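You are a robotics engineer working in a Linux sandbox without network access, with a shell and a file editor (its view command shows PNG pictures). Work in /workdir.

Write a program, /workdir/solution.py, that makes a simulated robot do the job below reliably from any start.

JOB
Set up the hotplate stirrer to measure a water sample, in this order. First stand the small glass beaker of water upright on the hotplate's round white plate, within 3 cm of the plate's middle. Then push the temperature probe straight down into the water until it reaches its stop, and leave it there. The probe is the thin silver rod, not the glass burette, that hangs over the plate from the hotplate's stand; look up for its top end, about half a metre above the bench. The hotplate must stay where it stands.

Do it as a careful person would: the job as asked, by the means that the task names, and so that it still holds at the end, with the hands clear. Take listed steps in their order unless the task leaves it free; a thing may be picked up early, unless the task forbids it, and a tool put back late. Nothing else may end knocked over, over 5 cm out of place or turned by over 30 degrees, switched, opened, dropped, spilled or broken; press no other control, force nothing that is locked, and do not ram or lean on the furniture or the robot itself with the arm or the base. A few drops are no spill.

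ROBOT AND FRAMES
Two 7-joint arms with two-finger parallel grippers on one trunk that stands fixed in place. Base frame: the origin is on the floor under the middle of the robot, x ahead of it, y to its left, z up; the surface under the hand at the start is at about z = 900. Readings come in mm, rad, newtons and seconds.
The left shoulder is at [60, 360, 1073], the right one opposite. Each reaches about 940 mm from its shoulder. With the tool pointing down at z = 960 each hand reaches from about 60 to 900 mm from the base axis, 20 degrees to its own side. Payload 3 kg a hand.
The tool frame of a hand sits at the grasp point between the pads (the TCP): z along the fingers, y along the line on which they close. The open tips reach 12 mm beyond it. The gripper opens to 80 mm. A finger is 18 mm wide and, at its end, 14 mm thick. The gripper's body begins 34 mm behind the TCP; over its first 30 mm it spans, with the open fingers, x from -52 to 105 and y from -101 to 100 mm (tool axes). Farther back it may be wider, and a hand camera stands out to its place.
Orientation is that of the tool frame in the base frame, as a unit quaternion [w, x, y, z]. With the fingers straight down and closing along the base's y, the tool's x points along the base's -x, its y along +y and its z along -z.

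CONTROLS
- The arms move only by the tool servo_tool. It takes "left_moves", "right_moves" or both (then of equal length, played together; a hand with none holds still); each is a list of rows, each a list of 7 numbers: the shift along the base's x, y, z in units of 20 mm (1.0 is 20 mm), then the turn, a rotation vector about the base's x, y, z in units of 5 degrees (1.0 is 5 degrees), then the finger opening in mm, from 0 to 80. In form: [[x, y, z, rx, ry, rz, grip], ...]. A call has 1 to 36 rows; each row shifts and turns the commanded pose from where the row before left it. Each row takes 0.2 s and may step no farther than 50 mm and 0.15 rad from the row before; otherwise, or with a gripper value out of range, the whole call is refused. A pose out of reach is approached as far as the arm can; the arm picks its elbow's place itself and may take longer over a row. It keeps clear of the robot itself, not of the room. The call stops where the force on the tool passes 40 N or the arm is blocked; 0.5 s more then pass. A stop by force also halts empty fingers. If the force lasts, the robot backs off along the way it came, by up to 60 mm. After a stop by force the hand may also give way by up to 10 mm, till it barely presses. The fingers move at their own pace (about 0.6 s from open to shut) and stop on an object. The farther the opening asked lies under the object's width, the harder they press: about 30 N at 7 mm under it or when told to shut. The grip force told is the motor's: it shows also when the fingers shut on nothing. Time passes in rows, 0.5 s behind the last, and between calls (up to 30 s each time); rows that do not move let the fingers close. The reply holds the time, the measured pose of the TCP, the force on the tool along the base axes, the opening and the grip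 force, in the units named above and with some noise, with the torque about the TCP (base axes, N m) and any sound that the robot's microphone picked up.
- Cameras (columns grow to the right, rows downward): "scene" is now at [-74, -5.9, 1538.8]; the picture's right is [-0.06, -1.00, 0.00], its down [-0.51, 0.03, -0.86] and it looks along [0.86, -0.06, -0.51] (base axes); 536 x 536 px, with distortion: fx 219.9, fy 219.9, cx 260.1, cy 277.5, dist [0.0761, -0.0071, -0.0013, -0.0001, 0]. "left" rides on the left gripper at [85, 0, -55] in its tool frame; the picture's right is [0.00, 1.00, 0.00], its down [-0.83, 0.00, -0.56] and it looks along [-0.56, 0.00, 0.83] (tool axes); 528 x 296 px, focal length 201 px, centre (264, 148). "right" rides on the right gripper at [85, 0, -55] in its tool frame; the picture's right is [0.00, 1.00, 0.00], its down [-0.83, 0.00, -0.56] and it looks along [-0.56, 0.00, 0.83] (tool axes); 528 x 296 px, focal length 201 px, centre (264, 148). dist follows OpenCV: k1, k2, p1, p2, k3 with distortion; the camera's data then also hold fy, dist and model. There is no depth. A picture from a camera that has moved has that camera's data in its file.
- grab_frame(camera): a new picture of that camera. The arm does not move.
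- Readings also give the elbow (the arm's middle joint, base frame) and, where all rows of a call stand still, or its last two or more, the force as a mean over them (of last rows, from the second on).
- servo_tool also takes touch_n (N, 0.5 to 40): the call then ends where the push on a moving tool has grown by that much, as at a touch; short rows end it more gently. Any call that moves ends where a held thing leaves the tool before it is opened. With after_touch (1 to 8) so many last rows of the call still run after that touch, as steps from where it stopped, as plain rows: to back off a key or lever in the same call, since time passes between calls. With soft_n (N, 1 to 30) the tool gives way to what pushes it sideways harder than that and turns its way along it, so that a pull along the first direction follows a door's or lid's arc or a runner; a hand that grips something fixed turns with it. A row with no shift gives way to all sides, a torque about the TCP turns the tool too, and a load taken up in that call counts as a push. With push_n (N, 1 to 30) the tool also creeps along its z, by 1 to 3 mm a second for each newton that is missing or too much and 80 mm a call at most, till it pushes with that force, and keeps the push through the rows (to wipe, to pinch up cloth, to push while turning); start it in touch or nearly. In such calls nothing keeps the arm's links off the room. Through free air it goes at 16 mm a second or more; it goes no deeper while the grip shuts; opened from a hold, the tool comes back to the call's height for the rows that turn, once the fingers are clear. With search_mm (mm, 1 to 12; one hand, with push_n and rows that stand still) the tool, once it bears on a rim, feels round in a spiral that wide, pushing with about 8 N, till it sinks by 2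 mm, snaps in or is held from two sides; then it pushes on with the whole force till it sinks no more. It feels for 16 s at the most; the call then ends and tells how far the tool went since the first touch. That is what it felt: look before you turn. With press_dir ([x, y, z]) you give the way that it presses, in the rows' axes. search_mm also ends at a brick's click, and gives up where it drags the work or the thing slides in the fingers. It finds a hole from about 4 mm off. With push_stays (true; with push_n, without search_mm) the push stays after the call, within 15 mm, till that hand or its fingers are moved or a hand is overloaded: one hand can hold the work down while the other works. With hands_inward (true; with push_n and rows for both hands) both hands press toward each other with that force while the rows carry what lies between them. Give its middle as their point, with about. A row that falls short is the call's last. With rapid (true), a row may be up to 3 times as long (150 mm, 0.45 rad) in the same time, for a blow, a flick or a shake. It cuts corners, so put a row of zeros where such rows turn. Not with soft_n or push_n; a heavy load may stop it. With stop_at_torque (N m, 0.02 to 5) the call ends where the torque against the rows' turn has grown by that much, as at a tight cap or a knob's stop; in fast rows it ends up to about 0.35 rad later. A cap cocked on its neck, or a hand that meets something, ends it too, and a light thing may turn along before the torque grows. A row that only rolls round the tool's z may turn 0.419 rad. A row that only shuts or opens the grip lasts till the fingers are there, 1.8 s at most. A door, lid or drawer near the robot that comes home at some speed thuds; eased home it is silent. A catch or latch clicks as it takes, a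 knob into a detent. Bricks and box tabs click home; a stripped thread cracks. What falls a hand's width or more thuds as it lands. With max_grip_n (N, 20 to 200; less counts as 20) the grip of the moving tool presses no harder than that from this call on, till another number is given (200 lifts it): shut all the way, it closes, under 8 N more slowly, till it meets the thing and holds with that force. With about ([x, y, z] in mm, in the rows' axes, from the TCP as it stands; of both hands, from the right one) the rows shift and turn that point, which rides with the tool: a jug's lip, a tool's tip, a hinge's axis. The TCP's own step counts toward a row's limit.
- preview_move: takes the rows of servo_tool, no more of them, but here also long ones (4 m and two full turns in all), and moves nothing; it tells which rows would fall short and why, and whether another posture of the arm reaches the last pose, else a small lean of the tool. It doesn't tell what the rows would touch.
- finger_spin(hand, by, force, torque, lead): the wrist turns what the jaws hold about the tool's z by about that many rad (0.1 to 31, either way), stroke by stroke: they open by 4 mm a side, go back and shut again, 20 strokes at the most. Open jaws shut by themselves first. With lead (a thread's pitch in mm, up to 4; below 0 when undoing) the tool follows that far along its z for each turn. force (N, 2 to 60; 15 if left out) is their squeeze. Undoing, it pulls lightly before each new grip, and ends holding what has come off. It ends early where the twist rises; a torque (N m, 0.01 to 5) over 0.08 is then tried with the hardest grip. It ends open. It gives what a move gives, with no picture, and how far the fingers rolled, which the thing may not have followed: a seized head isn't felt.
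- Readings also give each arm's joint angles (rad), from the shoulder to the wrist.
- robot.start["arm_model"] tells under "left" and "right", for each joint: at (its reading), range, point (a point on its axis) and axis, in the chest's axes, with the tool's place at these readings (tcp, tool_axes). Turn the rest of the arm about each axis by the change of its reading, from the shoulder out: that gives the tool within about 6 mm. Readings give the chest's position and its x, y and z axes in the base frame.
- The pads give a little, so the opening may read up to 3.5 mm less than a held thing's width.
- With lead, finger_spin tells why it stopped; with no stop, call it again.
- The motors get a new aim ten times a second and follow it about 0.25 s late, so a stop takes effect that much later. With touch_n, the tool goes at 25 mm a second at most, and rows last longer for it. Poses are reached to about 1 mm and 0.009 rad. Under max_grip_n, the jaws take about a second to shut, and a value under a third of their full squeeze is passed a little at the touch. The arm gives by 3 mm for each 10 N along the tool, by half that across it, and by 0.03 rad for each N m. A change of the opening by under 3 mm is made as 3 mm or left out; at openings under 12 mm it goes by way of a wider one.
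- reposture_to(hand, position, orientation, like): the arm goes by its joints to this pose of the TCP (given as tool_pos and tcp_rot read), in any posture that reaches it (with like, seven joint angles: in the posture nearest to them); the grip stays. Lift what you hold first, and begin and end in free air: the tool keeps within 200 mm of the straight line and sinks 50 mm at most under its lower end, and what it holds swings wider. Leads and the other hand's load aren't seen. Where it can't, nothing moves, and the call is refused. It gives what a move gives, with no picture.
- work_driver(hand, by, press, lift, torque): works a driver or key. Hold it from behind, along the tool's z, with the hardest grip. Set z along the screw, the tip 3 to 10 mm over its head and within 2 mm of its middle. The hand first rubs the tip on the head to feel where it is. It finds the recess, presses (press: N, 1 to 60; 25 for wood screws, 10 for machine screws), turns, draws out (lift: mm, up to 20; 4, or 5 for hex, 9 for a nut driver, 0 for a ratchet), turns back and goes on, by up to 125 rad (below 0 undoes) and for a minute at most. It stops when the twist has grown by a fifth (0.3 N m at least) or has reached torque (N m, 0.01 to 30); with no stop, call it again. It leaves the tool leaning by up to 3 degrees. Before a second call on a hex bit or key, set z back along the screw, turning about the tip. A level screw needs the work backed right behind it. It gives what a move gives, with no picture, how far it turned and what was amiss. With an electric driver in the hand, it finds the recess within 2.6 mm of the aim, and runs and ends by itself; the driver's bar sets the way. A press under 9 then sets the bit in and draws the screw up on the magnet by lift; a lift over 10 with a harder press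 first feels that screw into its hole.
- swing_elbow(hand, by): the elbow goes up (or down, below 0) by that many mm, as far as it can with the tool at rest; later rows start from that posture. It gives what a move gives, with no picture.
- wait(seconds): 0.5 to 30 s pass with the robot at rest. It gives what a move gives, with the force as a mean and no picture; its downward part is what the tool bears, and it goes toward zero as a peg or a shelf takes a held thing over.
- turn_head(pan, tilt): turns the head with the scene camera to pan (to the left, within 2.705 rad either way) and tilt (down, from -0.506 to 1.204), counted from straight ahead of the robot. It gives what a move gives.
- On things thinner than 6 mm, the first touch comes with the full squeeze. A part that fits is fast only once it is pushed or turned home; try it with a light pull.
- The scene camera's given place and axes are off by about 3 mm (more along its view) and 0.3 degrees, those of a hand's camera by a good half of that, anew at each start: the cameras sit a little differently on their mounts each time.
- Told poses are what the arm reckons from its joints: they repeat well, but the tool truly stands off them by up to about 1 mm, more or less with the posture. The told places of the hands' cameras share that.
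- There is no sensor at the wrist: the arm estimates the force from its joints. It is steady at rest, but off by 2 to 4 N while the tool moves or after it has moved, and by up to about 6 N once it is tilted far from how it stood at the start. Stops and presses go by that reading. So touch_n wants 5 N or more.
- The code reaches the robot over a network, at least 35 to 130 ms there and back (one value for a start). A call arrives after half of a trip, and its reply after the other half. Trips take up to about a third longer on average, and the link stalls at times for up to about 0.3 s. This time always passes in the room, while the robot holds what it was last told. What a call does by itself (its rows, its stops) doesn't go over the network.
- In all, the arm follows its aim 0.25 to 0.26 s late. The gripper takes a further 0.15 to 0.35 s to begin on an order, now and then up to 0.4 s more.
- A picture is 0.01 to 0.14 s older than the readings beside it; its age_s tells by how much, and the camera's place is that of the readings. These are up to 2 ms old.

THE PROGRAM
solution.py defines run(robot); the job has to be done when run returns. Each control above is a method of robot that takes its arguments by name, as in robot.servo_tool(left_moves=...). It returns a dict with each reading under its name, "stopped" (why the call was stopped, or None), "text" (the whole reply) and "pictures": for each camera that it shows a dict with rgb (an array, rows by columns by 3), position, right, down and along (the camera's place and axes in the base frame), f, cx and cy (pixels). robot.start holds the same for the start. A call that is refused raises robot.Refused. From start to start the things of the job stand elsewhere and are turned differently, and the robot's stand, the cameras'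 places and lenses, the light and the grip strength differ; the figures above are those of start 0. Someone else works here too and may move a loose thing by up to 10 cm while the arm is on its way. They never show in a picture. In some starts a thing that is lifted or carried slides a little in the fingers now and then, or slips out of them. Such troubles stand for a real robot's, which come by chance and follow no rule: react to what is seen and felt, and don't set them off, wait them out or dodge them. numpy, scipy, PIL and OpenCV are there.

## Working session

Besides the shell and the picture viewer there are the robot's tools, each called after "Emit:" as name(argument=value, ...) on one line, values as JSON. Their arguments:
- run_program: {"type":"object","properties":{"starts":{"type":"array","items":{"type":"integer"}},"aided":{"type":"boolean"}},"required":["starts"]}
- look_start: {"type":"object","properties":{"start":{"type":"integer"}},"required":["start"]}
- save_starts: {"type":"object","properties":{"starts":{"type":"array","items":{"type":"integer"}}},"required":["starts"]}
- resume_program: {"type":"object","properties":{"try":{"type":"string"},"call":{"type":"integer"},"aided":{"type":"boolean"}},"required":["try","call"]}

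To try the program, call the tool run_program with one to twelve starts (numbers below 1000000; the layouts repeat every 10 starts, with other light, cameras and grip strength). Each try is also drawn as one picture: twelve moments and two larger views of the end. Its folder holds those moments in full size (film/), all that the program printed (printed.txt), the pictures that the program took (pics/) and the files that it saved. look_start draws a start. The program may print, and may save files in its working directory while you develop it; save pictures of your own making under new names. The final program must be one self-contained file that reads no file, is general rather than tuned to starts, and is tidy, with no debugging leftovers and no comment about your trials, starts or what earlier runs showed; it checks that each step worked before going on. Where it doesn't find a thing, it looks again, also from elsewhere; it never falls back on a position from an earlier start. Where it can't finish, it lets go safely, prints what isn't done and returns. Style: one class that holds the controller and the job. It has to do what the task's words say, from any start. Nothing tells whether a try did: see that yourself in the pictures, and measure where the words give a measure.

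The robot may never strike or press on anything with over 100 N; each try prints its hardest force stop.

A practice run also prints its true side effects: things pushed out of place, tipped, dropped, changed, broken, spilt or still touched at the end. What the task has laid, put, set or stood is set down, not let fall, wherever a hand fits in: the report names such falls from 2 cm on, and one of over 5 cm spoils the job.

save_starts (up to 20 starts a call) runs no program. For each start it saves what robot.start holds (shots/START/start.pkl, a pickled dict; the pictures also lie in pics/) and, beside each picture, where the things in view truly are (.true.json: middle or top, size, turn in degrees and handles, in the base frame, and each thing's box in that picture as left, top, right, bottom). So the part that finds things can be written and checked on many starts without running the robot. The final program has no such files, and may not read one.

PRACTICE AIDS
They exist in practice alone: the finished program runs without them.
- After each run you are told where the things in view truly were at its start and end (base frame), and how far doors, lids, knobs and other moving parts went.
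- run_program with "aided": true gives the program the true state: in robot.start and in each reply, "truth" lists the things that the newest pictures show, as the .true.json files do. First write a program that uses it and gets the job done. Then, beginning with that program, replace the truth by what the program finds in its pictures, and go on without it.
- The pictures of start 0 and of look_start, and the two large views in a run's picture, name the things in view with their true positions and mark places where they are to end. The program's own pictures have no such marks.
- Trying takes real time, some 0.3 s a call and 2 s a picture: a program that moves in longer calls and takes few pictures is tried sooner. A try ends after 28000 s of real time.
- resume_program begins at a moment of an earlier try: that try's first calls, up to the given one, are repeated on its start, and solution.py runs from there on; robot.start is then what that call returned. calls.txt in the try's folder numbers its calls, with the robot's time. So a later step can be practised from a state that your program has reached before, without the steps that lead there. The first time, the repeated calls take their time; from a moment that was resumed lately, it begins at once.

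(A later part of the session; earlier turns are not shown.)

Emit:
run_program(starts=[114,815529,111,117])

```text
start 114: the program ran to its end; ended at 128 s after 92 calls; force stops 0; side effects: none; picture: runs/030_start114/film.png
truly, at the start (base frame, mm): small glass beaker middle [425.0, 98.0, 936.0], turned 62.0 degrees; round hot plate top [663.0, 71.0, 983.0], turned -90.0 degrees; temperature probe middle [680.0, 82.0, 1350.0], slid to 0.0 (shut 0.0, open 108.0); mantle knob middle [572.0, -303.0, 964.0], turned to 0.0 degrees (shut 0.0, open 270.0); heating mantle middle [655.0, -262.0, 974.0], turned -90.0 degrees; small glass beaker middle [605.0, -460.0, 936.0], turned -94.0 degrees; round flask middle [463.0, -131.0, 1017.0], turned 123.0 degrees; glass plate middle [673.0, -259.0, 903.0], turned -90.0 degrees; burette middle [654.0, 73.0, 1278.0], turned -90.0 degrees
truly, at the end (base frame, mm): small glass beaker middle [674.0, 78.0, 1019.0], turned 65.0 degrees; round hot plate top [663.0, 71.0, 983.0], turned -90.0 degrees; temperature probe middle [680.0, 82.0, 1242.0], slid to 108.0 (shut 0.0, open 108.0); burette middle [654.0, 73.0, 1278.0], turned -90.0 degrees; round flask middle [463.0, -131.0, 1017.0], turned 123.0 degrees; burette valve middle [662.0, 54.0, 1150.0], turned to 0.0 degrees (shut 0.0, open 180.0); stir knob middle [533.0, 53.0, 951.0], turned to 0.0 degrees (shut 0.0, open 270.0); heat knob middle [533.0, 119.0, 951.0], turned to 0.0 degrees (shut 0.0, open 270.0); hotplate power switch middle [598.0, -14.0, 930.0], turned to 0.0 degrees (shut 0.0, open 24.0); small separating funnel middle [384.0, 223.0, 923.0], turned -93.0 degrees; hotplate stirrer middle [639.0, 79.0, 1180.0], turned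 -90.0 degrees
truly, parts that move: temperature probe slides from 0 (shut) to 108 (open) mm: 0 at the start, 0 to 108 on the way, 108 at the end; mantle knob turns from 0 (shut) to 270 (open) degrees: 0 at the start, 0 to 0 on the way, 0 at the end; burette valve turns from 0 (shut) to 180 (open) degrees: 0 at the start, 0 to 0 on the way, 0 at the end; stir knob turns from 0 (shut) to 270 (open) degrees: 0 at the start, 0 to 0 on the way, 0 at the end; heat knob turns from 0 (shut) to 270 (open) degrees: 0 at the start, 0 to 0 on the way, 0 at the end; pear funnel stopcock turns from 0 (shut) to 90 (open) degrees: 90 at the start, 90 to 90 on the way, 90 at the end; top stirrer drawer unit drawer slides from 0 (shut) to 475 (open) mm: 0 at the start, 0 to 0 on the way, 0 at the end; second stirrer drawer unit drawer slides from 0 (shut) to 475 (open) mm: 0 at the start, 0 to 0 on the way, 0 at the end
overview 0 [668.  73.   1.] 0.86
overview 1 [668.  73.   1.] 0.85
overview 2 [667.  74.   1.] 0.85
overview 3 [664.  71.   1.] 0.85
overview 4 [658.  70.   0.] 0.86
The plate's middle is at x 662, y 71.
--- moved to (-325, 65) with yaw 0 t 40.7
The beaker is no longer where it was.
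found (array([-328.,   64.]), 0)
The beaker stands 14 mm from the plate's middle and 6 mm from the probe's line.
The finger went 108.0 mm down from the probe's top.
The beaker stands 13 mm from the plate's middle and 7 mm from the probe's line.
Done: the beaker stands on the plate and the probe is down at its stop.

start 815529: the program ran to its end; ended at 136 s after 91 calls; force stops 0; side effects: none; picture: runs/030_start815529/film.png
truly, at the start (base frame, mm): small glass beaker middle [401.0, 83.0, 936.0], turned -156.0 degrees; round hot plate top [663.0, 71.0, 983.0], turned -90.0 degrees; temperature probe middle [680.0, 82.0, 1350.0], slid to 0.0 (shut 0.0, open 108.0); mantle knob middle [572.0, -303.0, 964.0], turned to 0.0 degrees (shut 0.0, open 270.0); heating mantle middle [655.0, -262.0, 974.0], turned -90.0 degrees; small glass beaker middle [605.0, -460.0, 936.0], turned -94.0 degrees; round flask middle [463.0, -131.0, 1017.0], turned 123.0 degrees; glass plate middle [673.0, -259.0, 903.0], turned -90.0 degrees; burette middle [654.0, 73.0, 1278.0], turned -90.0 degrees
truly, at the end (base frame, mm): small glass beaker middle [674.0, 80.0, 1019.0], turned -159.0 degrees; round hot plate top [663.0, 72.0, 983.0], turned -90.0 degrees; temperature probe middle [680.0, 82.0, 1242.0], slid to 108.0 (shut 0.0, open 108.0); burette middle [654.0, 73.0, 1278.0], turned -90.0 degrees; round flask middle [463.0, -131.0, 1017.0], turned 123.0 degrees; burette valve middle [662.0, 54.0, 1150.0], turned to 0.0 degrees (shut 0.0, open 180.0); stir knob middle [533.0, 53.0, 951.0], turned to 0.0 degrees (shut 0.0, open 270.0); heat knob middle [533.0, 119.0, 951.0], turned to 0.0 degrees (shut 0.0, open 270.0); hotplate power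 switch middle [598.0, -14.0, 930.0], turned to 0.0 degrees (shut 0.0, open 24.0); small separating funnel middle [384.0, 223.0, 923.0], turned -93.0 degrees; hotplate stirrer middle [639.0, 79.0, 1180.0], turned -90.0 degrees
truly, parts that move: temperature probe slides from 0 (shut) to 108 (open) mm: 0 at the start, 0 to 108 on the way, 108 at the end; mantle knob turns from 0 (shut) to 270 (open) degrees: 0 at the start, 0 to 0 on the way, 0 at the end; burette valve turns from 0 (shut) to 180 (open) degrees: 0 at the start, 0 to 0 on the way, 0 at the end; stir knob turns from 0 (shut) to 270 (open) degrees: 0 at the start, 0 to 0 on the way, 0 at the end; heat knob turns from 0 (shut) to 270 (open) degrees: 0 at the start, 0 to 0 on the way, 0 at the end; pear funnel stopcock turns from 0 (shut) to 90 (open) degrees: 90 at the start, 90 to 90 on the way, 90 at the end; top stirrer drawer unit drawer slides from 0 (shut) to 475 (open) mm: 0 at the start, 0 to 0 on the way, 0 at the end; second stirrer drawer unit drawer slides from 0 (shut) to 475 (open) mm: 0 at the start, 0 to 0 on the way, 0 at the end
overview 0 [667.  66.   1.] 0.84
overview 1 [664.  62.   1.] 0.85
overview 2 [667.  67.   1.] 0.84
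overview 3 [657.  59.   1.] 0.84
overview 4 [658.  71.   1.] 0.85
The plate's middle is at x 662, y 72.
--- moved to (-345, 60) with yaw 0 t 41.9
The beaker is no longer where it was.
found (array([-344.,   59.]), 0)
The beaker stands 14 mm from the plate's middle and 6 mm from the probe's line.
The finger went 109.0 mm down from the probe's top.
The beaker stands 15 mm from the plate's middle and 5 mm from the probe's line.
Done: the beaker stands on the plate and the probe is down at its stop.

start 111: the program ran to its end; ended at 135 s after 92 calls; force stops 0; side effects: none; picture: runs/030_start111/film.png
truly, at the start (base frame, mm): small glass beaker middle [560.0, -22.0, 936.0], turned -129.0 degrees; round hot plate top [813.0, 21.0, 983.0], turned -90.0 degrees; temperature probe middle [830.0, 32.0, 1350.0], slid to 0.0 (shut 0.0, open 108.0); plastic stopper middle [745.0, 533.0, 1109.0], turned -90.0 degrees; round flask middle [613.0, -181.0, 1017.0], turned 123.0 degrees; volumetric flask middle [618.0, 376.0, 967.0], turned -3.0 degrees; volumetric flask middle [609.0, 424.0, 969.0], turned -50.0 degrees; mantle knob middle [722.0, -353.0, 964.0], turned to 0.0 degrees (shut 0.0, open 270.0); volumetric flask middle [674.0, 372.0, 969.0], turned -29.0 degrees; stoppered tube middle [745.0, 533.0, 1007.0], turned -90.0 degrees; volumetric flask middle [684.0, 451.0, 967.0], turned -16.0 degrees; volumetric flask middle [727.0, 369.0, 970.0], turned 5.0 degrees; burette middle [804.0, 23.0, 1278.0], turned -90.0 degrees; volumetric flask middle [743.0, 458.0, 966.0], turned -42.0 degrees; heating mantle middle [805.0, -312.0, 974.0], turned -90.0 degrees; nozzle cap middle [719.0, 633.0, 1035.0], turned -40.0 degrees
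truly, at the end (base frame, mm): small glass beaker middle [827.0, 28.0, 1019.0], turned -123.0 degrees; round hot plate top [813.0, 22.0, 983.0], turned -90.0 degrees; temperature probe middle [830.0, 32.0, 1242.0], slid to 108.0 (shut 0.0, open 108.0); burette middle [804.0, 23.0, 1278.0], turned -90.0 degrees; plastic stopper middle [745.0, 533.0, 1109.0], turned -90.0 degrees; round flask middle [613.0, -181.0, 1017.0], turned 123.0 degrees; burette valve middle [812.0, 4.0, 1150.0], turned to 0.0 degrees (shut 0.0, open 180.0); volumetric flask middle [618.0, 376.0, 967.0], turned -3.0 degrees; volumetric flask middle [609.0, 424.0, 969.0], turned -50.0 degrees; stir knob middle [683.0, 3.0, 951.0], turned to 0.0 degrees (shut 0.0, open 270.0); volumetric flask middle [674.0, 372.0, 969.0], turned -29.0 degrees; stoppered tube middle [745.0, 533.0, 1007.0], turned -90.0 degrees; heat knob middle [683.0, 69.0, 951.0], turned to 0.0 degrees (shut 0.0, open 270.0); volumetric flask middle [684.0, 451.0, 967.0], turned -16.0 degrees; volumetric flask middle [727.0, 369.0, 970.0], turned 5.0 degrees; hotplate power switch middle [748.0, -64.0, 930.0], turned to 0.0 degrees (shut 0.0, open 24.0)
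truly, parts that move: temperature probe slides from 0 (shut) to 108 (open) mm: 0 at the start, 0 to 108 on the way, 108 at the end; mantle knob turns from 0 (shut) to 270 (open) degrees: 0 at the start, 0 to 0 on the way, 0 at the end; burette valve turns from 0 (shut) to 180 (open) degrees: 0 at the start, 0 to 0 on the way, 0 at the end; stir knob turns from 0 (shut) to 270 (open) degrees: 0 at the start, 0 to 0 on the way, 0 at the end; heat knob turns from 0 (shut) to 270 (open) degrees: 0 at the start, 0 to 0 on the way, 0 at the end; pear funnel stopcock turns from 0 (shut) to 90 (open) degrees: 90 at the start, 90 to 90 on the way, 90 at the end; top stirrer drawer unit drawer slides from 0 (shut) to 475 (open) mm: 0 at the start, 0 to 0 on the way, 0 at the end; second stirrer drawer unit drawer slides from 0 (shut) to 475 (open) mm: 0 at the start, 0 to 0 on the way, 0 at the end
overview 0 [812.  21.   0.] 0.86
overview 1 [814.  24.   1.] 0.86
overview 2 [814.  25.   1.] 0.86
overview 3 [813.  23.   1.] 0.86
overview 4 [814.  20.   1.] 0.77
The plate's middle is at x 813, y 20.
--- moved to (-300, 60) with yaw 0 t 42.0
The beaker is no longer where it was.
found (array([-300.,   60.]), 0)
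The beaker stands 16 mm from the plate's middle and 5 mm from the probe's line.
The finger went 109.9 mm down from the probe's top.
The beaker stands 16 mm from the plate's middle and 4 mm from the probe's line.
Done: the beaker stands on the plate and the probe is down at its stop.

start 117: the program ran to its end; ended at 124 s after 91 calls; force stops 0; side effects: none; picture: runs/030_start117/film.png
truly, at the start (base frame, mm): small glass beaker middle [490.0, -111.0, 936.0], turned -96.0 degrees; round hot plate top [713.0, -179.0, 983.0], turned -90.0 degrees; temperature probe middle [730.0, -168.0, 1350.0], slid to 0.0 (shut 0.0, open 108.0); plastic stopper middle [645.0, 333.0, 1109.0], turned -90.0 degrees; nozzle cap middle [619.0, 433.0, 1035.0], turned -40.0 degrees; stoppered tube middle [645.0, 333.0, 1007.0], turned -90.0 degrees; dispensing bottle middle [619.0, 433.0, 960.0], turned -40.0 degrees; volumetric flask middle [584.0, 251.0, 967.0], turned -16.0 degrees; volumetric flask middle [643.0, 258.0, 966.0], turned -42.0 degrees; volumetric flask middle [509.0, 224.0, 969.0], turned -50.0 degrees; volumetric flask middle [692.0, 259.0, 965.0], turned -8.0 degrees; long test tube rack middle [712.0, 321.0, 940.0], turned 0.0 degrees; volumetric flask middle [574.0, 172.0, 969.0], turned -29.0 degrees; volumetric flask middle [518.0, 176.0, 967.0], turned -3.0 degrees; volumetric flask middle [627.0, 169.0, 970.0], turned 5.0 degrees; glass stopper middle [664.0, 714.0, 1099.0], turned 110.0 degrees
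truly, at the end (base frame, mm): small glass beaker middle [724.0, -172.0, 1019.0], turned -98.0 degrees; round hot plate top [713.0, -178.0, 983.0], turned -90.0 degrees; temperature probe middle [730.0, -168.0, 1242.0], slid to 108.0 (shut 0.0, open 108.0); plastic stopper middle [645.0, 333.0, 1109.0], turned -90.0 degrees; burette middle [704.0, -177.0, 1278.0], turned -90.0 degrees; nozzle cap middle [619.0, 433.0, 1035.0], turned -40.0 degrees; stoppered tube middle [645.0, 333.0, 1007.0], turned -90.0 degrees; round flask middle [513.0, -381.0, 1017.0], turned 123.0 degrees; burette valve middle [712.0, -196.0, 1150.0], turned to 0.0 degrees (shut 0.0, open 180.0); dispensing bottle middle [619.0, 433.0, 960.0], turned -40.0 degrees; stir knob middle [583.0, -197.0, 951.0], turned to 0.0 degrees (shut 0.0, open 270.0); volumetric flask middle [584.0, 251.0, 967.0], turned -16.0 degrees; volumetric flask middle [643.0, 258.0, 966.0], turned -42.0 degrees; heat knob middle [583.0, -131.0, 951.0], turned to 0.0 degrees (shut 0.0, open 270.0); volumetric flask middle [509.0, 224.0, 969.0], turned -50.0 degrees; volumetric flask middle [692.0, 259.0, 965.0], turned -8.0 degrees
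truly, parts that move: temperature probe slides from 0 (shut) to 108 (open) mm: 0 at the start, 0 to 108 on the way, 108 at the end; burette valve turns from 0 (shut) to 180 (open) degrees: 0 at the start, 0 to 0 on the way, 0 at the end; stir knob turns from 0 (shut) to 270 (open) degrees: 0 at the start, 0 to 0 on the way, 0 at the end; heat knob turns from 0 (shut) to 270 (open) degrees: 0 at the start, 0 to 0 on the way, 0 at the end; pear funnel stopcock turns from 0 (shut) to 90 (open) degrees: 90 at the start, 90 to 90 on the way, 90 at the end; top stirrer drawer unit drawer slides from 0 (shut) to 475 (open) mm: 0 at the start, 0 to 0 on the way, 0 at the end; hotplate power switch turns from 0 (shut) to 24 (open) degrees: 0 at the start, 0 to 0 on the way, 0 at the end; mantle knob turns from 0 (shut) to 270 (open) degrees: 0 at the start, 0 to 0 on the way, 0 at the end
overview 0 [ 713. -180.    1.] 0.86
overview 1 [ 713. -179.    1.] 0.85
overview 2 [ 710. -177.    0.] 0.85
overview 3 [ 712. -181.    0.] 0.86
overview 4 [ 710. -179.    0.] 0.89
The plate's middle is at x 712, y -178.
--- moved to (-300, 95) with yaw 0 t 36.6
The beaker is no longer where it was.
found (array([-300.,   96.]), 0)
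The beaker stands 14 mm from the plate's middle and 6 mm from the probe's line.
The finger went 108.6 mm down from the probe's top.
The beaker stands 14 mm from the plate's middle and 6 mm from the probe's line.
Done: the beaker stands on the plate and the probe is down at its stop.
```

```bash
cd /workdir && cp dev/main.py solution.py && python3 -c "import solution" && tail -4 solution.py && grep -nE "open\(|imwrite|imread|truth|pickle|json" solution.py; awk '{ if (length($0) > 112) print FILENAME": "FNR": "length($0) }' solution.py; md5sum solution.py
```

```text
def run(robot):
    HotplateSetup(robot).run()
9e367d01c2be9c0d7c2ccae74f61bc9b  solution.py
```

Emit:
run_program(starts=[61230,72341,83452,94563,205674,316785,427896,538907,649018,750129,861234,972347])

```text
start 61230: the program ran to its end; ended at 83 s after 58 calls; force stops 0; side effects: none; picture: runs/031_start61230/film.png
truly, at the start (base frame, mm): small glass beaker middle [365.0, -55.0, 936.0], turned 82.0 degrees; round hot plate top [613.0, -79.0, 983.0], turned -90.0 degrees; temperature probe middle [630.0, -68.0, 1350.0], slid to 0.0 (shut 0.0, open 108.0); plastic stopper middle [545.0, 433.0, 1109.0], turned -90.0 degrees; burette middle [604.0, -77.0, 1278.0], turned -90.0 degrees; stoppered tube middle [545.0, 433.0, 1007.0], turned -90.0 degrees; burette valve middle [612.0, -96.0, 1150.0], turned to 0.0 degrees (shut 0.0, open 180.0); glass stopper middle [804.0, 303.0, 1097.0], turned -98.0 degrees; nozzle cap middle [519.0, 533.0, 1035.0], turned -40.0 degrees; heating mantle middle [605.0, -412.0, 974.0], turned -90.0 degrees; mantle knob middle [522.0, -453.0, 964.0], turned to 0.0 degrees (shut 0.0, open 270.0); round flask middle [413.0, -281.0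, 1017.0], turned 123.0 degrees; glass stopper middle [816.0, 181.0, 1108.0], turned 110.0 degrees; volumetric flask middle [592.0, 359.0, 965.0], turned -8.0 degrees; volumetric flask middle [543.0, 358.0, 966.0], turned -42.0 degrees; volumetric flask middle [592.0, 275.0, 972.0], turned -21.0 degrees
truly, at the end (base frame, mm): small glass beaker middle [622.0, -71.0, 1019.0], turned 81.0 degrees; round hot plate top [613.0, -78.0, 983.0], turned -90.0 degrees; temperature probe middle [630.0, -68.0, 1242.0], slid to 108.0 (shut 0.0, open 108.0); plastic stopper middle [545.0, 433.0, 1109.0], turned -90.0 degrees; burette middle [604.0, -77.0, 1278.0], turned -90.0 degrees; stoppered tube middle [545.0, 433.0, 1007.0], turned -90.0 degrees; glass stopper middle [804.0, 303.0, 1097.0], turned -98.0 degrees; round flask middle [413.0, -281.0, 1017.0], turned 123.0 degrees; burette valve middle [612.0, -96.0, 1150.0], turned to 0.0 degrees (shut 0.0, open 180.0); nozzle cap middle [519.0, 533.0, 1035.0], turned -40.0 degrees; glass stopper middle [816.0, 181.0, 1108.0], turned 110.0 degrees; volumetric flask middle [592.0, 359.0, 965.0], turned -8.0 degrees; volumetric flask middle [543.0, 358.0, 966.0], turned -42.0 degrees; volumetric flask middle [592.0, 275.0, 972.0], turned -21.0 degrees; stir knob middle [483.0, -97.0, 951.0], turned to 0.0 degrees (shut 0.0, open 270.0); volumetric flask middle [484.0, 351.0, 967.0], turned -16.0 degrees
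truly, parts that move: temperature probe slides from 0 (shut) to 108 (open) mm: 0 at the start, 0 to 108 on the way, 108 at the end; burette valve turns from 0 (shut) to 180 (open) degrees: 0 at the start, 0 to 0 on the way, 0 at the end; mantle knob turns from 0 (shut) to 270 (open) degrees: 0 at the start, 0 to 0 on the way, 0 at the end; stir knob turns from 0 (shut) to 270 (open) degrees: 0 at the start, 0 to 0 on the way, 0 at the end; heat knob turns from 0 (shut) to 270 (open) degrees: 0 at the start, 0 to 0 on the way, 0 at the end; hotplate power switch turns from 0 (shut) to 24 (open) degrees: 0 at the start, 0 to 0 on the way, 0 at the end; pear funnel stopcock turns from 0 (shut) to 90 (open) degrees: 90 at the start, 90 to 90 on the way, 90 at the end; top stirrer drawer unit drawer slides from 0 (shut) to 475 (open) mm: 0 at the start, 0 to 0 on the way, 0 at the end
The plate's middle is at x 611, y -80.
The beaker stands 11 mm from the plate's middle and 9 mm from the probe's line.
The finger went 109.2 mm down from the probe's top.
The beaker stands 12 mm from the plate's middle and 8 mm from the probe's line.
Done: the beaker stands on the plate and the probe is down at its stop.

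start 72341: the program ran to its end; ended at 88 s after 60 calls; force stops 0; side effects: none; picture: runs/031_start72341/film.png
truly, at the start (base frame, mm): small glass beaker middle [560.0, -22.0, 936.0], turned -129.0 degrees; round hot plate top [813.0, 21.0, 983.0], turned -90.0 degrees; temperature probe middle [830.0, 32.0, 1350.0], slid to 0.0 (shut 0.0, open 108.0); plastic stopper middle [745.0, 533.0, 1109.0], turned -90.0 degrees; round flask middle [613.0, -181.0, 1017.0], turned 123.0 degrees; volumetric flask middle [618.0, 376.0, 967.0], turned -3.0 degrees; volumetric flask middle [609.0, 424.0, 969.0], turned -50.0 degrees; mantle knob middle [722.0, -353.0, 964.0], turned to 0.0 degrees (shut 0.0, open 270.0); volumetric flask middle [674.0, 372.0, 969.0], turned -29.0 degrees; stoppered tube middle [745.0, 533.0, 1007.0], turned -90.0 degrees; volumetric flask middle [684.0, 451.0, 967.0], turned -16.0 degrees; volumetric flask middle [727.0, 369.0, 970.0], turned 5.0 degrees; burette middle [804.0, 23.0, 1278.0], turned -90.0 degrees; volumetric flask middle [743.0, 458.0, 966.0], turned -42.0 degrees; heating mantle middle [805.0, -312.0, 974.0], turned -90.0 degrees; nozzle cap middle [719.0, 633.0, 1035.0], turned -40.0 degrees
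truly, at the end (base frame, mm): small glass beaker middle [826.0, 29.0, 1019.0], turned -117.0 degrees; round hot plate top [813.0, 21.0, 983.0], turned -90.0 degrees; temperature probe middle [830.0, 32.0, 1242.0], slid to 108.0 (shut 0.0, open 108.0); burette middle [804.0, 23.0, 1278.0], turned -90.0 degrees; plastic stopper middle [745.0, 533.0, 1109.0], turned -90.0 degrees; round flask middle [613.0, -181.0, 1017.0], turned 123.0 degrees; burette valve middle [812.0, 4.0, 1150.0], turned to 0.0 degrees (shut 0.0, open 180.0); volumetric flask middle [618.0, 376.0, 967.0], turned -3.0 degrees; volumetric flask middle [609.0, 424.0, 969.0], turned -50.0 degrees; stir knob middle [683.0, 3.0, 951.0], turned to 0.0 degrees (shut 0.0, open 270.0); volumetric flask middle [674.0, 372.0, 969.0], turned -29.0 degrees; stoppered tube middle [745.0, 533.0, 1007.0], turned -90.0 degrees; heat knob middle [683.0, 69.0, 951.0], turned to 0.0 degrees (shut 0.0, open 270.0); volumetric flask middle [684.0, 451.0, 967.0], turned -16.0 degrees; volumetric flask middle [727.0, 369.0, 970.0], turned 5.0 degrees; hotplate power switch middle [748.0, -64.0, 930.0], turned to 0.0 degrees (shut 0.0, open 24.0)
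truly, parts that move: temperature probe slides from 0 (shut) to 108 (open) mm: 0 at the start, 0 to 108 on the way, 108 at the end; mantle knob turns from 0 (shut) to 270 (open) degrees: 0 at the start, 0 to 0 on the way, 0 at the end; burette valve turns from 0 (shut) to 180 (open) degrees: 0 at the start, 0 to 0 on the way, 0 at the end; stir knob turns from 0 (shut) to 270 (open) degrees: 0 at the start, 0 to 0 on the way, 0 at the end; heat knob turns from 0 (shut) to 270 (open) degrees: 0 at the start, 0 to 0 on the way, 0 at the end; hotplate power switch turns from 0 (shut) to 24 (open) degrees: 0 at the start, 0 to 0 on the way, 0 at the end; pear funnel stopcock turns from 0 (shut) to 90 (open) degrees: 90 at the start, 90 to 90 on the way, 90 at the end; top stirrer drawer unit drawer slides from 0 (shut) to 475 (open) mm: 0 at the start, 0 to 0 on the way, 0 at the end
The plate's middle is at x 813, y 22.
The beaker stands 16 mm from the plate's middle and 4 mm from the probe's line.
The finger went 109.3 mm down from the probe's top.
The beaker stands 16 mm from the plate's middle and 4 mm from the probe's line.
Done: the beaker stands on the plate and the probe is down at its stop.

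start 83452: the program ran to its end; ended at 84 s after 58 calls; force stops 0; side effects: none; picture: runs/031_start83452/film.png
truly, at the start (base frame, mm): small glass beaker middle [364.0, 65.0, 936.0], turned -74.0 degrees; round hot plate top [613.0, 21.0, 983.0], turned -90.0 degrees; temperature probe middle [630.0, 32.0, 1350.0], slid to 0.0 (shut 0.0, open 108.0); plastic stopper middle [545.0, 533.0, 1109.0], turned -90.0 degrees; glass stopper middle [804.0, 403.0, 1097.0], turned -98.0 degrees; glass stopper middle [816.0, 281.0, 1108.0], turned 110.0 degrees; burette middle [604.0, 23.0, 1278.0], turned -90.0 degrees; stoppered tube middle [545.0, 533.0, 1007.0], turned -90.0 degrees; mantle knob middle [522.0, -353.0, 964.0], turned to 0.0 degrees (shut 0.0, open 270.0); heating mantle middle [605.0, -312.0, 974.0], turned -90.0 degrees; volumetric flask middle [592.0, 375.0, 972.0], turned -21.0 degrees; volumetric flask middle [527.0, 369.0, 970.0], turned 5.0 degrees; volumetric flask middle [661.0, 372.0, 971.0], turned -47.0 degrees; volumetric flask middle [474.0, 372.0, 969.0], turned -29.0 degrees; volumetric flask middle [592.0, 459.0, 965.0], turned -8.0 degrees; volumetric flask middle [543.0, 458.0, 966.0], turned -42.0 degrees
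truly, at the end (base frame, mm): small glass beaker middle [625.0, 28.0, 1019.0], turned -73.0 degrees; round hot plate top [613.0, 22.0, 983.0], turned -90.0 degrees; temperature probe middle [630.0, 32.0, 1242.0], slid to 108.0 (shut 0.0, open 108.0); plastic stopper middle [545.0, 533.0, 1109.0], turned -90.0 degrees; burette middle [604.0, 23.0, 1278.0], turned -90.0 degrees; glass stopper middle [804.0, 403.0, 1097.0], turned -98.0 degrees; round flask middle [413.0, -181.0, 1017.0], turned 123.0 degrees; burette valve middle [612.0, 4.0, 1150.0], turned to 0.0 degrees (shut 0.0, open 180.0); glass stopper middle [816.0, 281.0, 1108.0], turned 110.0 degrees; stoppered tube middle [545.0, 533.0, 1007.0], turned -90.0 degrees; volumetric flask middle [592.0, 375.0, 972.0], turned -21.0 degrees; volumetric flask middle [527.0, 369.0, 970.0], turned 5.0 degrees; volumetric flask middle [661.0, 372.0, 971.0], turned -47.0 degrees; stir knob middle [483.0, 3.0, 951.0], turned to 0.0 degrees (shut 0.0, open 270.0); volumetric flask middle [474.0, 372.0, 969.0], turned -29.0 degrees; volumetric flask middle [592.0, 459.0, 965.0], turned -8.0 degrees
truly, parts that move: temperature probe slides from 0 (shut) to 108 (open) mm: 0 at the start, 0 to 108 on the way, 108 at the end; mantle knob turns from 0 (shut) to 270 (open) degrees: 0 at the start, 0 to 0 on the way, 0 at the end; burette valve turns from 0 (shut) to 180 (open) degrees: 0 at the start, 0 to 0 on the way, 0 at the end; stir knob turns from 0 (shut) to 270 (open) degrees: 0 at the start, 0 to 0 on the way, 0 at the end; heat knob turns from 0 (shut) to 270 (open) degrees: 0 at the start, 0 to 0 on the way, 0 at the end; hotplate power switch turns from 0 (shut) to 24 (open) degrees: 0 at the start, 0 to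 0 on the way, 0 at the end; pear funnel stopcock turns from 0 (shut) to 90 (open) degrees: 90 at the start, 90 to 90 on the way, 90 at the end; top stirrer drawer unit drawer slides from 0 (shut) to 475 (open) mm: 0 at the start, 0 to 0 on the way, 0 at the end
The plate's middle is at x 612, y 20.
The beaker stands 16 mm from the plate's middle and 5 mm from the probe's line.
The finger went 109.4 mm down from the probe's top.
The beaker stands 16 mm from the plate's middle and 4 mm from the probe's line.
Done: the beaker stands on the plate and the probe is down at its stop.

start 94563: the program ran to its end; ended at 84 s after 59 calls; force stops 0; side effects: none; picture: runs/031_start94563/film.png
truly, at the start (base frame, mm): small glass beaker middle [395.0, 58.0, 936.0], turned -103.0 degrees; round hot plate top [663.0, 21.0, 983.0], turned -90.0 degrees; temperature probe middle [680.0, 32.0, 1350.0], slid to 0.0 (shut 0.0, open 108.0); plastic stopper middle [595.0, 533.0, 1109.0], turned -90.0 degrees; mantle knob middle [572.0, -353.0, 964.0], turned to 0.0 degrees (shut 0.0, open 270.0); burette middle [654.0, 23.0, 1278.0], turned -90.0 degrees; stoppered tube middle [595.0, 533.0, 1007.0], turned -90.0 degrees; glass stopper middle [854.0, 403.0, 1097.0], turned -98.0 degrees; heating mantle middle [655.0, -312.0, 974.0], turned -90.0 degrees; volumetric flask middle [577.0, 369.0, 970.0], turned 5.0 degrees; glass stopper middle [866.0, 281.0, 1108.0], turned 110.0 degrees; volumetric flask middle [524.0, 372.0, 969.0], turned -29.0 degrees; volumetric flask middle [642.0, 375.0, 972.0], turned -21.0 degrees; volumetric flask middle [534.0, 451.0, 967.0], turned -16.0 degrees; round flask middle [463.0, -181.0, 1017.0], turned 123.0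 degrees; volumetric flask middle [593.0, 458.0, 966.0], turned -42.0 degrees
truly, at the end (base frame, mm): small glass beaker middle [674.0, 28.0, 1019.0], turned -103.0 degrees; round hot plate top [663.0, 21.0, 983.0], turned -90.0 degrees; temperature probe middle [680.0, 32.0, 1242.0], slid to 108.0 (shut 0.0, open 108.0); plastic stopper middle [595.0, 533.0, 1109.0], turned -90.0 degrees; burette middle [654.0, 23.0, 1278.0], turned -90.0 degrees; round flask middle [463.0, -181.0, 1017.0], turned 123.0 degrees; burette valve middle [662.0, 4.0, 1150.0], turned to 0.0 degrees (shut 0.0, open 180.0); stoppered tube middle [595.0, 533.0, 1007.0], turned -90.0 degrees; glass stopper middle [854.0, 403.0, 1097.0], turned -98.0 degrees; volumetric flask middle [577.0, 369.0, 970.0], turned 5.0 degrees; glass stopper middle [866.0, 281.0, 1108.0], turned 110.0 degrees; volumetric flask middle [524.0, 372.0, 969.0], turned -29.0 degrees; volumetric flask middle [642.0, 375.0, 972.0], turned -21.0 degrees; stir knob middle [533.0, 3.0, 951.0], turned to 0.0 degrees (shut 0.0, open 270.0); volumetric flask middle [534.0, 451.0, 967.0], turned -16.0 degrees; volumetric flask middle [593.0, 458.0, 966.0], turned -42.0 degrees
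truly, parts that move: temperature probe slides from 0 (shut) to 108 (open) mm: 0 at the start, 0 to 108 on the way, 108 at the end; mantle knob turns from 0 (shut) to 270 (open) degrees: 0 at the start, 0 to 0 on the way, 0 at the end; burette valve turns from 0 (shut) to 180 (open) degrees: 0 at the start, 0 to 0 on the way, 0 at the end; stir knob turns from 0 (shut) to 270 (open) degrees: 0 at the start, 0 to 0 on the way, 0 at the end; heat knob turns from 0 (shut) to 270 (open) degrees: 0 at the start, 0 to 0 on the way, 0 at the end; hotplate power switch turns from 0 (shut) to 24 (open) degrees: 0 at the start, 0 to 0 on the way, 0 at the end; pear funnel stopcock turns from 0 (shut) to 90 (open) degrees: 90 at the start, 90 to 90 on the way, 90 at the end; top stirrer drawer unit drawer slides from 0 (shut) to 475 (open) mm: 0 at the start, 0 to 0 on the way, 0 at the end
The plate's middle is at x 662, y 21.
The beaker stands 13 mm from the plate's middle and 7 mm from the probe's line.
The finger went 108.9 mm down from the probe's top.
The beaker stands 14 mm from the plate's middle and 6 mm from the probe's line.
Done: the beaker stands on the plate and the probe is down at its stop.

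start 205674: the program ran to its end; ended at 84 s after 59 calls; force stops 0; side effects: none; picture: runs/031_start205674/film.png
truly, at the start (base frame, mm): small glass beaker middle [425.0, 98.0, 936.0], turned 62.0 degrees; round hot plate top [663.0, 71.0, 983.0], turned -90.0 degrees; temperature probe middle [680.0, 82.0, 1350.0], slid to 0.0 (shut 0.0, open 108.0); burette middle [654.0, 73.0, 1278.0], turned -90.0 degrees; plastic stopper middle [595.0, 583.0, 1109.0], turned -90.0 degrees; mantle knob middle [572.0, -303.0, 964.0], turned to 0.0 degrees (shut 0.0, open 270.0); glass stopper middle [866.0, 331.0, 1108.0], turned 110.0 degrees; burette valve middle [662.0, 54.0, 1150.0], turned to 0.0 degrees (shut 0.0, open 180.0); glass stopper middle [854.0, 453.0, 1097.0], turned -98.0 degrees; volumetric flask middle [577.0, 419.0, 970.0], turned 5.0 degrees; heating mantle middle [655.0, -262.0, 974.0], turned -90.0 degrees; volumetric flask middle [524.0, 422.0, 969.0], turned -29.0 degrees; volumetric flask middle [642.0, 425.0, 972.0], turned -21.0 degrees; stoppered tube middle [595.0, 583.0, 1007.0], turned -90.0 degrees; volumetric flask middle [468.0, 426.0, 967.0], turned -3.0 degrees; small glass beaker middle [605.0, -460.0, 936.0], turned -94.0 degrees
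truly, at the end (base frame, mm): small glass beaker middle [676.0, 80.0, 1019.0], turned 57.0 degrees; round hot plate top [663.0, 71.0, 983.0], turned -90.0 degrees; temperature probe middle [680.0, 82.0, 1242.0], slid to 108.0 (shut 0.0, open 108.0); burette middle [654.0, 73.0, 1278.0], turned -90.0 degrees; plastic stopper middle [595.0, 583.0, 1109.0], turned -90.0 degrees; round flask middle [463.0, -131.0, 1017.0], turned 123.0 degrees; burette valve middle [662.0, 54.0, 1150.0], turned to 0.0 degrees (shut 0.0, open 180.0); glass stopper middle [866.0, 331.0, 1108.0], turned 110.0 degrees; glass stopper middle [854.0, 453.0, 1097.0], turned -98.0 degrees; volumetric flask middle [577.0, 419.0, 970.0], turned 5.0 degrees; volumetric flask middle [524.0, 422.0, 969.0], turned -29.0 degrees; stir knob middle [533.0, 53.0, 951.0], turned to 0.0 degrees (shut 0.0, open 270.0); volumetric flask middle [642.0, 425.0, 972.0], turned -21.0 degrees; stoppered tube middle [595.0, 583.0, 1007.0], turned -90.0 degrees; volumetric flask middle [468.0, 426.0, 967.0], turned -3.0 degrees; heat knob middle [533.0, 119.0, 951.0], turned to 0.0 degrees (shut 0.0, open 270.0)
truly, parts that move: temperature probe slides from 0 (shut) to 108 (open) mm: 0 at the start, 0 to 108 on the way, 108 at the end; mantle knob turns from 0 (shut) to 270 (open) degrees: 0 at the start, 0 to 0 on the way, 0 at the end; burette valve turns from 0 (shut) to 180 (open) degrees: 0 at the start, 0 to 0 on the way, 0 at the end; stir knob turns from 0 (shut) to 270 (open) degrees: 0 at the start, 0 to 0 on the way, 0 at the end; heat knob turns from 0 (shut) to 270 (open) degrees: 0 at the start, 0 to 0 on the way, 0 at the end; hotplate power switch turns from 0 (shut) to 24 (open) degrees: 0 at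 the start, 0 to 0 on the way, 0 at the end; pear funnel stopcock turns from 0 (shut) to 90 (open) degrees: 90 at the start, 90 to 90 on the way, 90 at the end; top stirrer drawer unit drawer slides from 0 (shut) to 475 (open) mm: 0 at the start, 0 to 0 on the way, 0 at the end
The plate's middle is at x 662, y 71.
The beaker stands 16 mm from the plate's middle and 4 mm from the probe's line.
The finger went 108.7 mm down from the probe's top.
The beaker stands 16 mm from the plate's middle and 4 mm from the probe's line.
Done: the beaker stands on the plate and the probe is down at its stop.

start 316785: the program ran to its end; ended at 82 s after 58 calls; force stops 0; side effects: none; picture: runs/031_start316785/film.png
truly, at the start (base frame, mm): small glass beaker middle [381.0, 3.0, 936.0], turned -5.0 degrees; round hot plate top [613.0, 21.0, 983.0], turned -90.0 degrees; temperature probe middle [630.0, 32.0, 1350.0], slid to 0.0 (shut 0.0, open 108.0); plastic stopper middle [545.0, 533.0, 1109.0], turned -90.0 degrees; glass stopper middle [804.0, 403.0, 1097.0], turned -98.0 degrees; glass stopper middle [816.0, 281.0, 1108.0], turned 110.0 degrees; burette middle [604.0, 23.0, 1278.0], turned -90.0 degrees; stoppered tube middle [545.0, 533.0, 1007.0], turned -90.0 degrees; mantle knob middle [522.0, -353.0, 964.0], turned to 0.0 degrees (shut 0.0, open 270.0); heating mantle middle [605.0, -312.0, 974.0], turned -90.0 degrees; volumetric flask middle [592.0, 375.0, 972.0], turned -21.0 degrees; volumetric flask middle [527.0, 369.0, 970.0], turned 5.0 degrees; volumetric flask middle [661.0, 372.0, 971.0], turned -47.0 degrees; volumetric flask middle [474.0, 372.0, 969.0], turned -29.0 degrees; volumetric flask middle [592.0, 459.0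, 965.0], turned -8.0 degrees; volumetric flask middle [543.0, 458.0, 966.0], turned -42.0 degrees
truly, at the end (base frame, mm): small glass beaker middle [624.0, 29.0, 1019.0], turned -9.0 degrees; round hot plate top [613.0, 22.0, 983.0], turned -90.0 degrees; temperature probe middle [630.0, 32.0, 1242.0], slid to 108.0 (shut 0.0, open 108.0); plastic stopper middle [545.0, 533.0, 1109.0], turned -90.0 degrees; burette middle [604.0, 23.0, 1278.0], turned -90.0 degrees; glass stopper middle [804.0, 403.0, 1097.0], turned -98.0 degrees; round flask middle [413.0, -181.0, 1017.0], turned 123.0 degrees; burette valve middle [612.0, 4.0, 1150.0], turned to 0.0 degrees (shut 0.0, open 180.0); glass stopper middle [816.0, 281.0, 1108.0], turned 110.0 degrees; stoppered tube middle [545.0, 533.0, 1007.0], turned -90.0 degrees; volumetric flask middle [592.0, 375.0, 972.0], turned -21.0 degrees; volumetric flask middle [527.0, 369.0, 970.0], turned 5.0 degrees; stir knob middle [483.0, 3.0, 951.0], turned to 0.0 degrees (shut 0.0, open 270.0); volumetric flask middle [661.0, 372.0, 971.0], turned -47.0 degrees; volumetric flask middle [474.0, 372.0, 969.0], turned -29.0 degrees; volumetric flask middle [592.0, 459.0, 965.0], turned -8.0 degrees
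truly, parts that move: temperature probe slides from 0 (shut) to 108 (open) mm: 0 at the start, 0 to 108 on the way, 108 at the end; mantle knob turns from 0 (shut) to 270 (open) degrees: 0 at the start, 0 to 0 on the way, 0 at the end; burette valve turns from 0 (shut) to 180 (open) degrees: 0 at the start, 0 to 0 on the way, 0 at the end; stir knob turns from 0 (shut) to 270 (open) degrees: 0 at the start, 0 to 0 on the way, 0 at the end; heat knob turns from 0 (shut) to 270 (open) degrees: 0 at the start, 0 to 0 on the way, 0 at the end; hotplate power switch turns from 0 (shut) to 24 (open) degrees: 0 at the start, 0 to 0 on the way, 0 at the end; pear funnel stopcock turns from 0 (shut) to 90 (open) degrees: 90 at the start, 90 to 90 on the way, 90 at the end; top stirrer drawer unit drawer slides from 0 (shut) to 475 (open) mm: 0 at the start, 0 to 0 on the way, 0 at the end
The plate's middle is at x 612, y 21.
The beaker stands 14 mm from the plate's middle and 6 mm from the probe's line.
The finger went 108.5 mm down from the probe's top.
The beaker stands 14 mm from the plate's middle and 6 mm from the probe's line.
Done: the beaker stands on the plate and the probe is down at its stop.

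start 427896: the program ran to its end; ended at 85 s after 59 calls; force stops 0; side effects: none; picture: runs/031_start427896/film.png
truly, at the start (base frame, mm): small glass beaker middle [452.0, 84.0, 936.0], turned -8.0 degrees; round hot plate top [713.0, 21.0, 983.0], turned -90.0 degrees; temperature probe middle [730.0, 32.0, 1350.0], slid to 0.0 (shut 0.0, open 108.0); plastic stopper middle [645.0, 533.0, 1109.0], turned -90.0 degrees; mantle knob middle [622.0, -353.0, 964.0], turned to 0.0 degrees (shut 0.0, open 270.0); stoppered tube middle [645.0, 533.0, 1007.0], turned -90.0 degrees; burette middle [704.0, 23.0, 1278.0], turned -90.0 degrees; volumetric flask middle [574.0, 372.0, 969.0], turned -29.0 degrees; volumetric flask middle [627.0, 369.0, 970.0], turned 5.0 degrees; round flask middle [513.0, -181.0, 1017.0], turned 123.0 degrees; volumetric flask middle [518.0, 376.0, 967.0], turned -3.0 degrees; heating mantle middle [705.0, -312.0, 974.0], turned -90.0 degrees; volumetric flask middle [509.0, 424.0, 969.0], turned -50.0 degrees; volumetric flask middle [584.0, 451.0, 967.0], turned -16.0 degrees; volumetric flask middle [692.0, 375.0, 972.0], turned -21.0 degrees; volumetric flask middle [643.0, 458.0, 966.0], turned -42.0 degrees
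truly, at the end (base frame, mm): small glass beaker middle [723.0, 29.0, 1019.0], turned -9.0 degrees; round hot plate top [713.0, 22.0, 983.0], turned -90.0 degrees; temperature probe middle [730.0, 32.0, 1242.0], slid to 108.0 (shut 0.0, open 108.0); plastic stopper middle [645.0, 533.0, 1109.0], turned -90.0 degrees; burette middle [704.0, 23.0, 1278.0], turned -90.0 degrees; round flask middle [513.0, -181.0, 1017.0], turned 123.0 degrees; burette valve middle [712.0, 4.0, 1150.0], turned to 0.0 degrees (shut 0.0, open 180.0); stoppered tube middle [645.0, 533.0, 1007.0], turned -90.0 degrees; volumetric flask middle [574.0, 372.0, 969.0], turned -29.0 degrees; volumetric flask middle [627.0, 369.0, 970.0], turned 5.0 degrees; volumetric flask middle [518.0, 376.0, 967.0], turned -3.0 degrees; stir knob middle [583.0, 3.0, 951.0], turned to 0.0 degrees (shut 0.0, open 270.0); volumetric flask middle [509.0, 424.0, 969.0], turned -50.0 degrees; volumetric flask middle [584.0, 451.0, 967.0], turned -16.0 degrees; volumetric flask middle [692.0, 375.0, 972.0], turned -21.0 degrees; volumetric flask middle [643.0, 458.0, 966.0], turned -42.0 degrees
truly, parts that move: temperature probe slides from 0 (shut) to 108 (open) mm: 0 at the start, 0 to 108 on the way, 108 at the end; mantle knob turns from 0 (shut) to 270 (open) degrees: 0 at the start, 0 to 0 on the way, 0 at the end; burette valve turns from 0 (shut) to 180 (open) degrees: 0 at the start, 0 to 0 on the way, 0 at the end; stir knob turns from 0 (shut) to 270 (open) degrees: 0 at the start, 0 to 0 on the way, 0 at the end; heat knob turns from 0 (shut) to 270 (open) degrees: 0 at the start, 0 to 0 on the way, 0 at the end; hotplate power switch turns from 0 (shut) to 24 (open) degrees: 0 at the start, 0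 to 0 on the way, 0 at the end; pear funnel stopcock turns from 0 (shut) to 90 (open) degrees: 90 at the start, 90 to 90 on the way, 90 at the end; top stirrer drawer unit drawer slides from 0 (shut) to 475 (open) mm: 0 at the start, 0 to 0 on the way, 0 at the end
The plate's middle is at x 711, y 21.
The beaker stands 14 mm from the plate's middle and 6 mm from the probe's line.
The finger went 109.5 mm down from the probe's top.
The beaker stands 14 mm from the plate's middle and 6 mm from the probe's line.
Done: the beaker stands on the plate and the probe is down at its stop.

start 538907: the program ran to its end; ended at 91 s after 59 calls; force stops 0; side effects: none; picture: runs/031_start538907/film.png
truly, at the start (base frame, mm): small glass beaker middle [490.0, -111.0, 936.0], turned -96.0 degrees; round hot plate top [713.0, -179.0, 983.0], turned -90.0 degrees; temperature probe middle [730.0, -168.0, 1350.0], slid to 0.0 (shut 0.0, open 108.0); plastic stopper middle [645.0, 333.0, 1109.0], turned -90.0 degrees; nozzle cap middle [619.0, 433.0, 1035.0], turned -40.0 degrees; stoppered tube middle [645.0, 332.0, 1007.0], turned -90.0 degrees; dispensing bottle middle [619.0, 433.0, 960.0], turned -40.0 degrees; volumetric flask middle [584.0, 251.0, 967.0], turned -16.0 degrees; volumetric flask middle [643.0, 258.0, 966.0], turned -42.0 degrees; volumetric flask middle [509.0, 224.0, 969.0], turned -50.0 degrees; volumetric flask middle [692.0, 259.0, 965.0], turned -8.0 degrees; long test tube rack middle [712.0, 321.0, 940.0], turned 0.0 degrees; volumetric flask middle [574.0, 172.0, 969.0], turned -29.0 degrees; volumetric flask middle [518.0, 176.0, 967.0], turned -3.0 degrees; volumetric flask middle [627.0, 169.0, 970.0], turned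 5.0 degrees; glass stopper middle [664.0, 714.0, 1099.0], turned 110.0 degrees
truly, at the end (base frame, mm): small glass beaker middle [723.0, -172.0, 1019.0], turned -97.0 degrees; round hot plate top [713.0, -179.0, 983.0], turned -90.0 degrees; temperature probe middle [730.0, -168.0, 1242.0], slid to 108.0 (shut 0.0, open 108.0); plastic stopper middle [645.0, 333.0, 1109.0], turned -90.0 degrees; burette middle [704.0, -177.0, 1278.0], turned -90.0 degrees; nozzle cap middle [619.0, 433.0, 1035.0], turned -40.0 degrees; stoppered tube middle [645.0, 332.0, 1007.0], turned -90.0 degrees; round flask middle [513.0, -381.0, 1017.0], turned 123.0 degrees; burette valve middle [712.0, -196.0, 1150.0], turned to 0.0 degrees (shut 0.0, open 180.0); dispensing bottle middle [619.0, 433.0, 960.0], turned -40.0 degrees; stir knob middle [583.0, -198.0, 951.0], turned to 0.0 degrees (shut 0.0, open 270.0); volumetric flask middle [584.0, 251.0, 967.0], turned -16.0 degrees; volumetric flask middle [643.0, 258.0, 966.0], turned -42.0 degrees; heat knob middle [583.0, -132.0, 951.0], turned to 0.0 degrees (shut 0.0, open 270.0); volumetric flask middle [509.0, 224.0, 969.0], turned -50.0 degrees; volumetric flask middle [692.0, 259.0, 965.0], turned -8.0 degrees
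truly, parts that move: temperature probe slides from 0 (shut) to 108 (open) mm: 0 at the start, 0 to 108 on the way, 108 at the end; burette valve turns from 0 (shut) to 180 (open) degrees: 0 at the start, 0 to 0 on the way, 0 at the end; stir knob turns from 0 (shut) to 270 (open) degrees: 0 at the start, 0 to 0 on the way, 0 at the end; heat knob turns from 0 (shut) to 270 (open) degrees: 0 at the start, 0 to 0 on the way, 0 at the end; pear funnel stopcock turns from 0 (shut) to 90 (open) degrees: 90 at the start, 90 to 90 on the way, 90 at the end; top stirrer drawer unit drawer slides from 0 (shut) to 475 (open) mm: 0 at the start, 0 to 0 on the way, 0 at the end; hotplate power switch turns from 0 (shut) to 24 (open) degrees: 0 at the start, 0 to 0 on the way, 0 at the end; mantle knob turns from 0 (shut) to 270 (open) degrees: 0 at the start, 0 to 0 on the way, 0 at the end
The plate's middle is at x 711, y -179.
The beaker stands 13 mm from the plate's middle and 7 mm from the probe's line.
The finger went 109.9 mm down from the probe's top.
The beaker stands 12 mm from the plate's middle and 8 mm from the probe's line.
Done: the beaker stands on the plate and the probe is down at its stop.

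start 649018: the program ran to its end; ended at 84 s after 59 calls; force stops 0; side effects: none; picture: runs/031_start649018/film.png
truly, at the start (base frame, mm): small glass beaker middle [423.0, 27.0, 936.0], turned -4.0 degrees; round hot plate top [663.0, 71.0, 983.0], turned -90.0 degrees; temperature probe middle [680.0, 82.0, 1350.0], slid to 0.0 (shut 0.0, open 108.0); burette middle [654.0, 73.0, 1278.0], turned -90.0 degrees; plastic stopper middle [595.0, 583.0, 1109.0], turned -90.0 degrees; mantle knob middle [572.0, -303.0, 964.0], turned to 0.0 degrees (shut 0.0, open 270.0); glass stopper middle [866.0, 331.0, 1108.0], turned 110.0 degrees; burette valve middle [662.0, 54.0, 1150.0], turned to 0.0 degrees (shut 0.0, open 180.0); glass stopper middle [854.0, 453.0, 1097.0], turned -98.0 degrees; volumetric flask middle [577.0, 419.0, 970.0], turned 5.0 degrees; heating mantle middle [655.0, -262.0, 974.0], turned -90.0 degrees; volumetric flask middle [524.0, 422.0, 969.0], turned -29.0 degrees; volumetric flask middle [642.0, 425.0, 972.0], turned -21.0 degrees; stoppered tube middle [595.0, 583.0, 1007.0], turned -90.0 degrees; volumetric flask middle [468.0, 426.0, 967.0], turned -3.0 degrees; small glass beaker middle [605.0, -460.0, 936.0], turned -94.0 degrees
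truly, at the end (base frame, mm): small glass beaker middle [675.0, 79.0, 1019.0], turned 6.0 degrees; round hot plate top [663.0, 72.0, 983.0], turned -90.0 degrees; temperature probe middle [680.0, 82.0, 1242.0], slid to 108.0 (shut 0.0, open 108.0); burette middle [654.0, 73.0, 1278.0], turned -90.0 degrees; plastic stopper middle [595.0, 583.0, 1109.0], turned -90.0 degrees; burette valve middle [662.0, 54.0, 1150.0], turned to 0.0 degrees (shut 0.0, open 180.0); round flask middle [463.0, -131.0, 1017.0], turned 123.0 degrees; glass stopper middle [866.0, 331.0, 1108.0], turned 110.0 degrees; glass stopper middle [854.0, 453.0, 1097.0], turned -98.0 degrees; volumetric flask middle [577.0, 419.0, 970.0], turned 5.0 degrees; stir knob middle [533.0, 53.0, 951.0], turned to 0.0 degrees (shut 0.0, open 270.0); volumetric flask middle [524.0, 422.0, 969.0], turned -29.0 degrees; volumetric flask middle [642.0, 425.0, 972.0], turned -21.0 degrees; stoppered tube middle [595.0, 583.0, 1007.0], turned -90.0 degrees; volumetric flask middle [468.0, 426.0, 967.0], turned -3.0 degrees; heat knob middle [533.0, 119.0, 951.0], turned to 0.0 degrees (shut 0.0, open 270.0)
truly, parts that move: temperature probe slides from 0 (shut) to 108 (open) mm: 0 at the start, 0 to 108 on the way, 108 at the end; mantle knob turns from 0 (shut) to 270 (open) degrees: 0 at the start, 0 to 0 on the way, 0 at the end; burette valve turns from 0 (shut) to 180 (open) degrees: 0 at the start, 0 to 0 on the way, 0 at the end; stir knob turns from 0 (shut) to 270 (open) degrees: 0 at the start, 0 to 0 on the way, 0 at the end; heat knob turns from 0 (shut) to 270 (open) degrees: 0 at the start, 0 to 0 on the way, 0 at the end; hotplate power switch turns from 0 (shut) to 24 (open) degrees: 0 at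 the start, 0 to 0 on the way, 0 at the end; pear funnel stopcock turns from 0 (shut) to 90 (open) degrees: 90 at the start, 90 to 90 on the way, 90 at the end; top stirrer drawer unit drawer slides from 0 (shut) to 475 (open) mm: 0 at the start, 0 to 0 on the way, 0 at the end
The plate's middle is at x 664, y 71.
The beaker stands 14 mm from the plate's middle and 6 mm from the probe's line.
The finger went 108.8 mm down from the probe's top.
The beaker stands 14 mm from the plate's middle and 6 mm from the probe's line.
Done: the beaker stands on the plate and the probe is down at its stop.

start 750129: the program ran to its end; ended at 88 s after 59 calls; force stops 0; side effects: none; picture: runs/031_start750129/film.png
truly, at the start (base frame, mm): small glass beaker middle [401.0, 83.0, 936.0], turned -156.0 degrees; round hot plate top [663.0, 71.0, 983.0], turned -90.0 degrees; temperature probe middle [680.0, 82.0, 1350.0], slid to 0.0 (shut 0.0, open 108.0); mantle knob middle [572.0, -303.0, 964.0], turned to 0.0 degrees (shut 0.0, open 270.0); heating mantle middle [655.0, -262.0, 974.0], turned -90.0 degrees; small glass beaker middle [605.0, -460.0, 936.0], turned -94.0 degrees; round flask middle [463.0, -131.0, 1017.0], turned 123.0 degrees; glass plate middle [673.0, -259.0, 903.0], turned -90.0 degrees; burette middle [654.0, 73.0, 1278.0], turned -90.0 degrees
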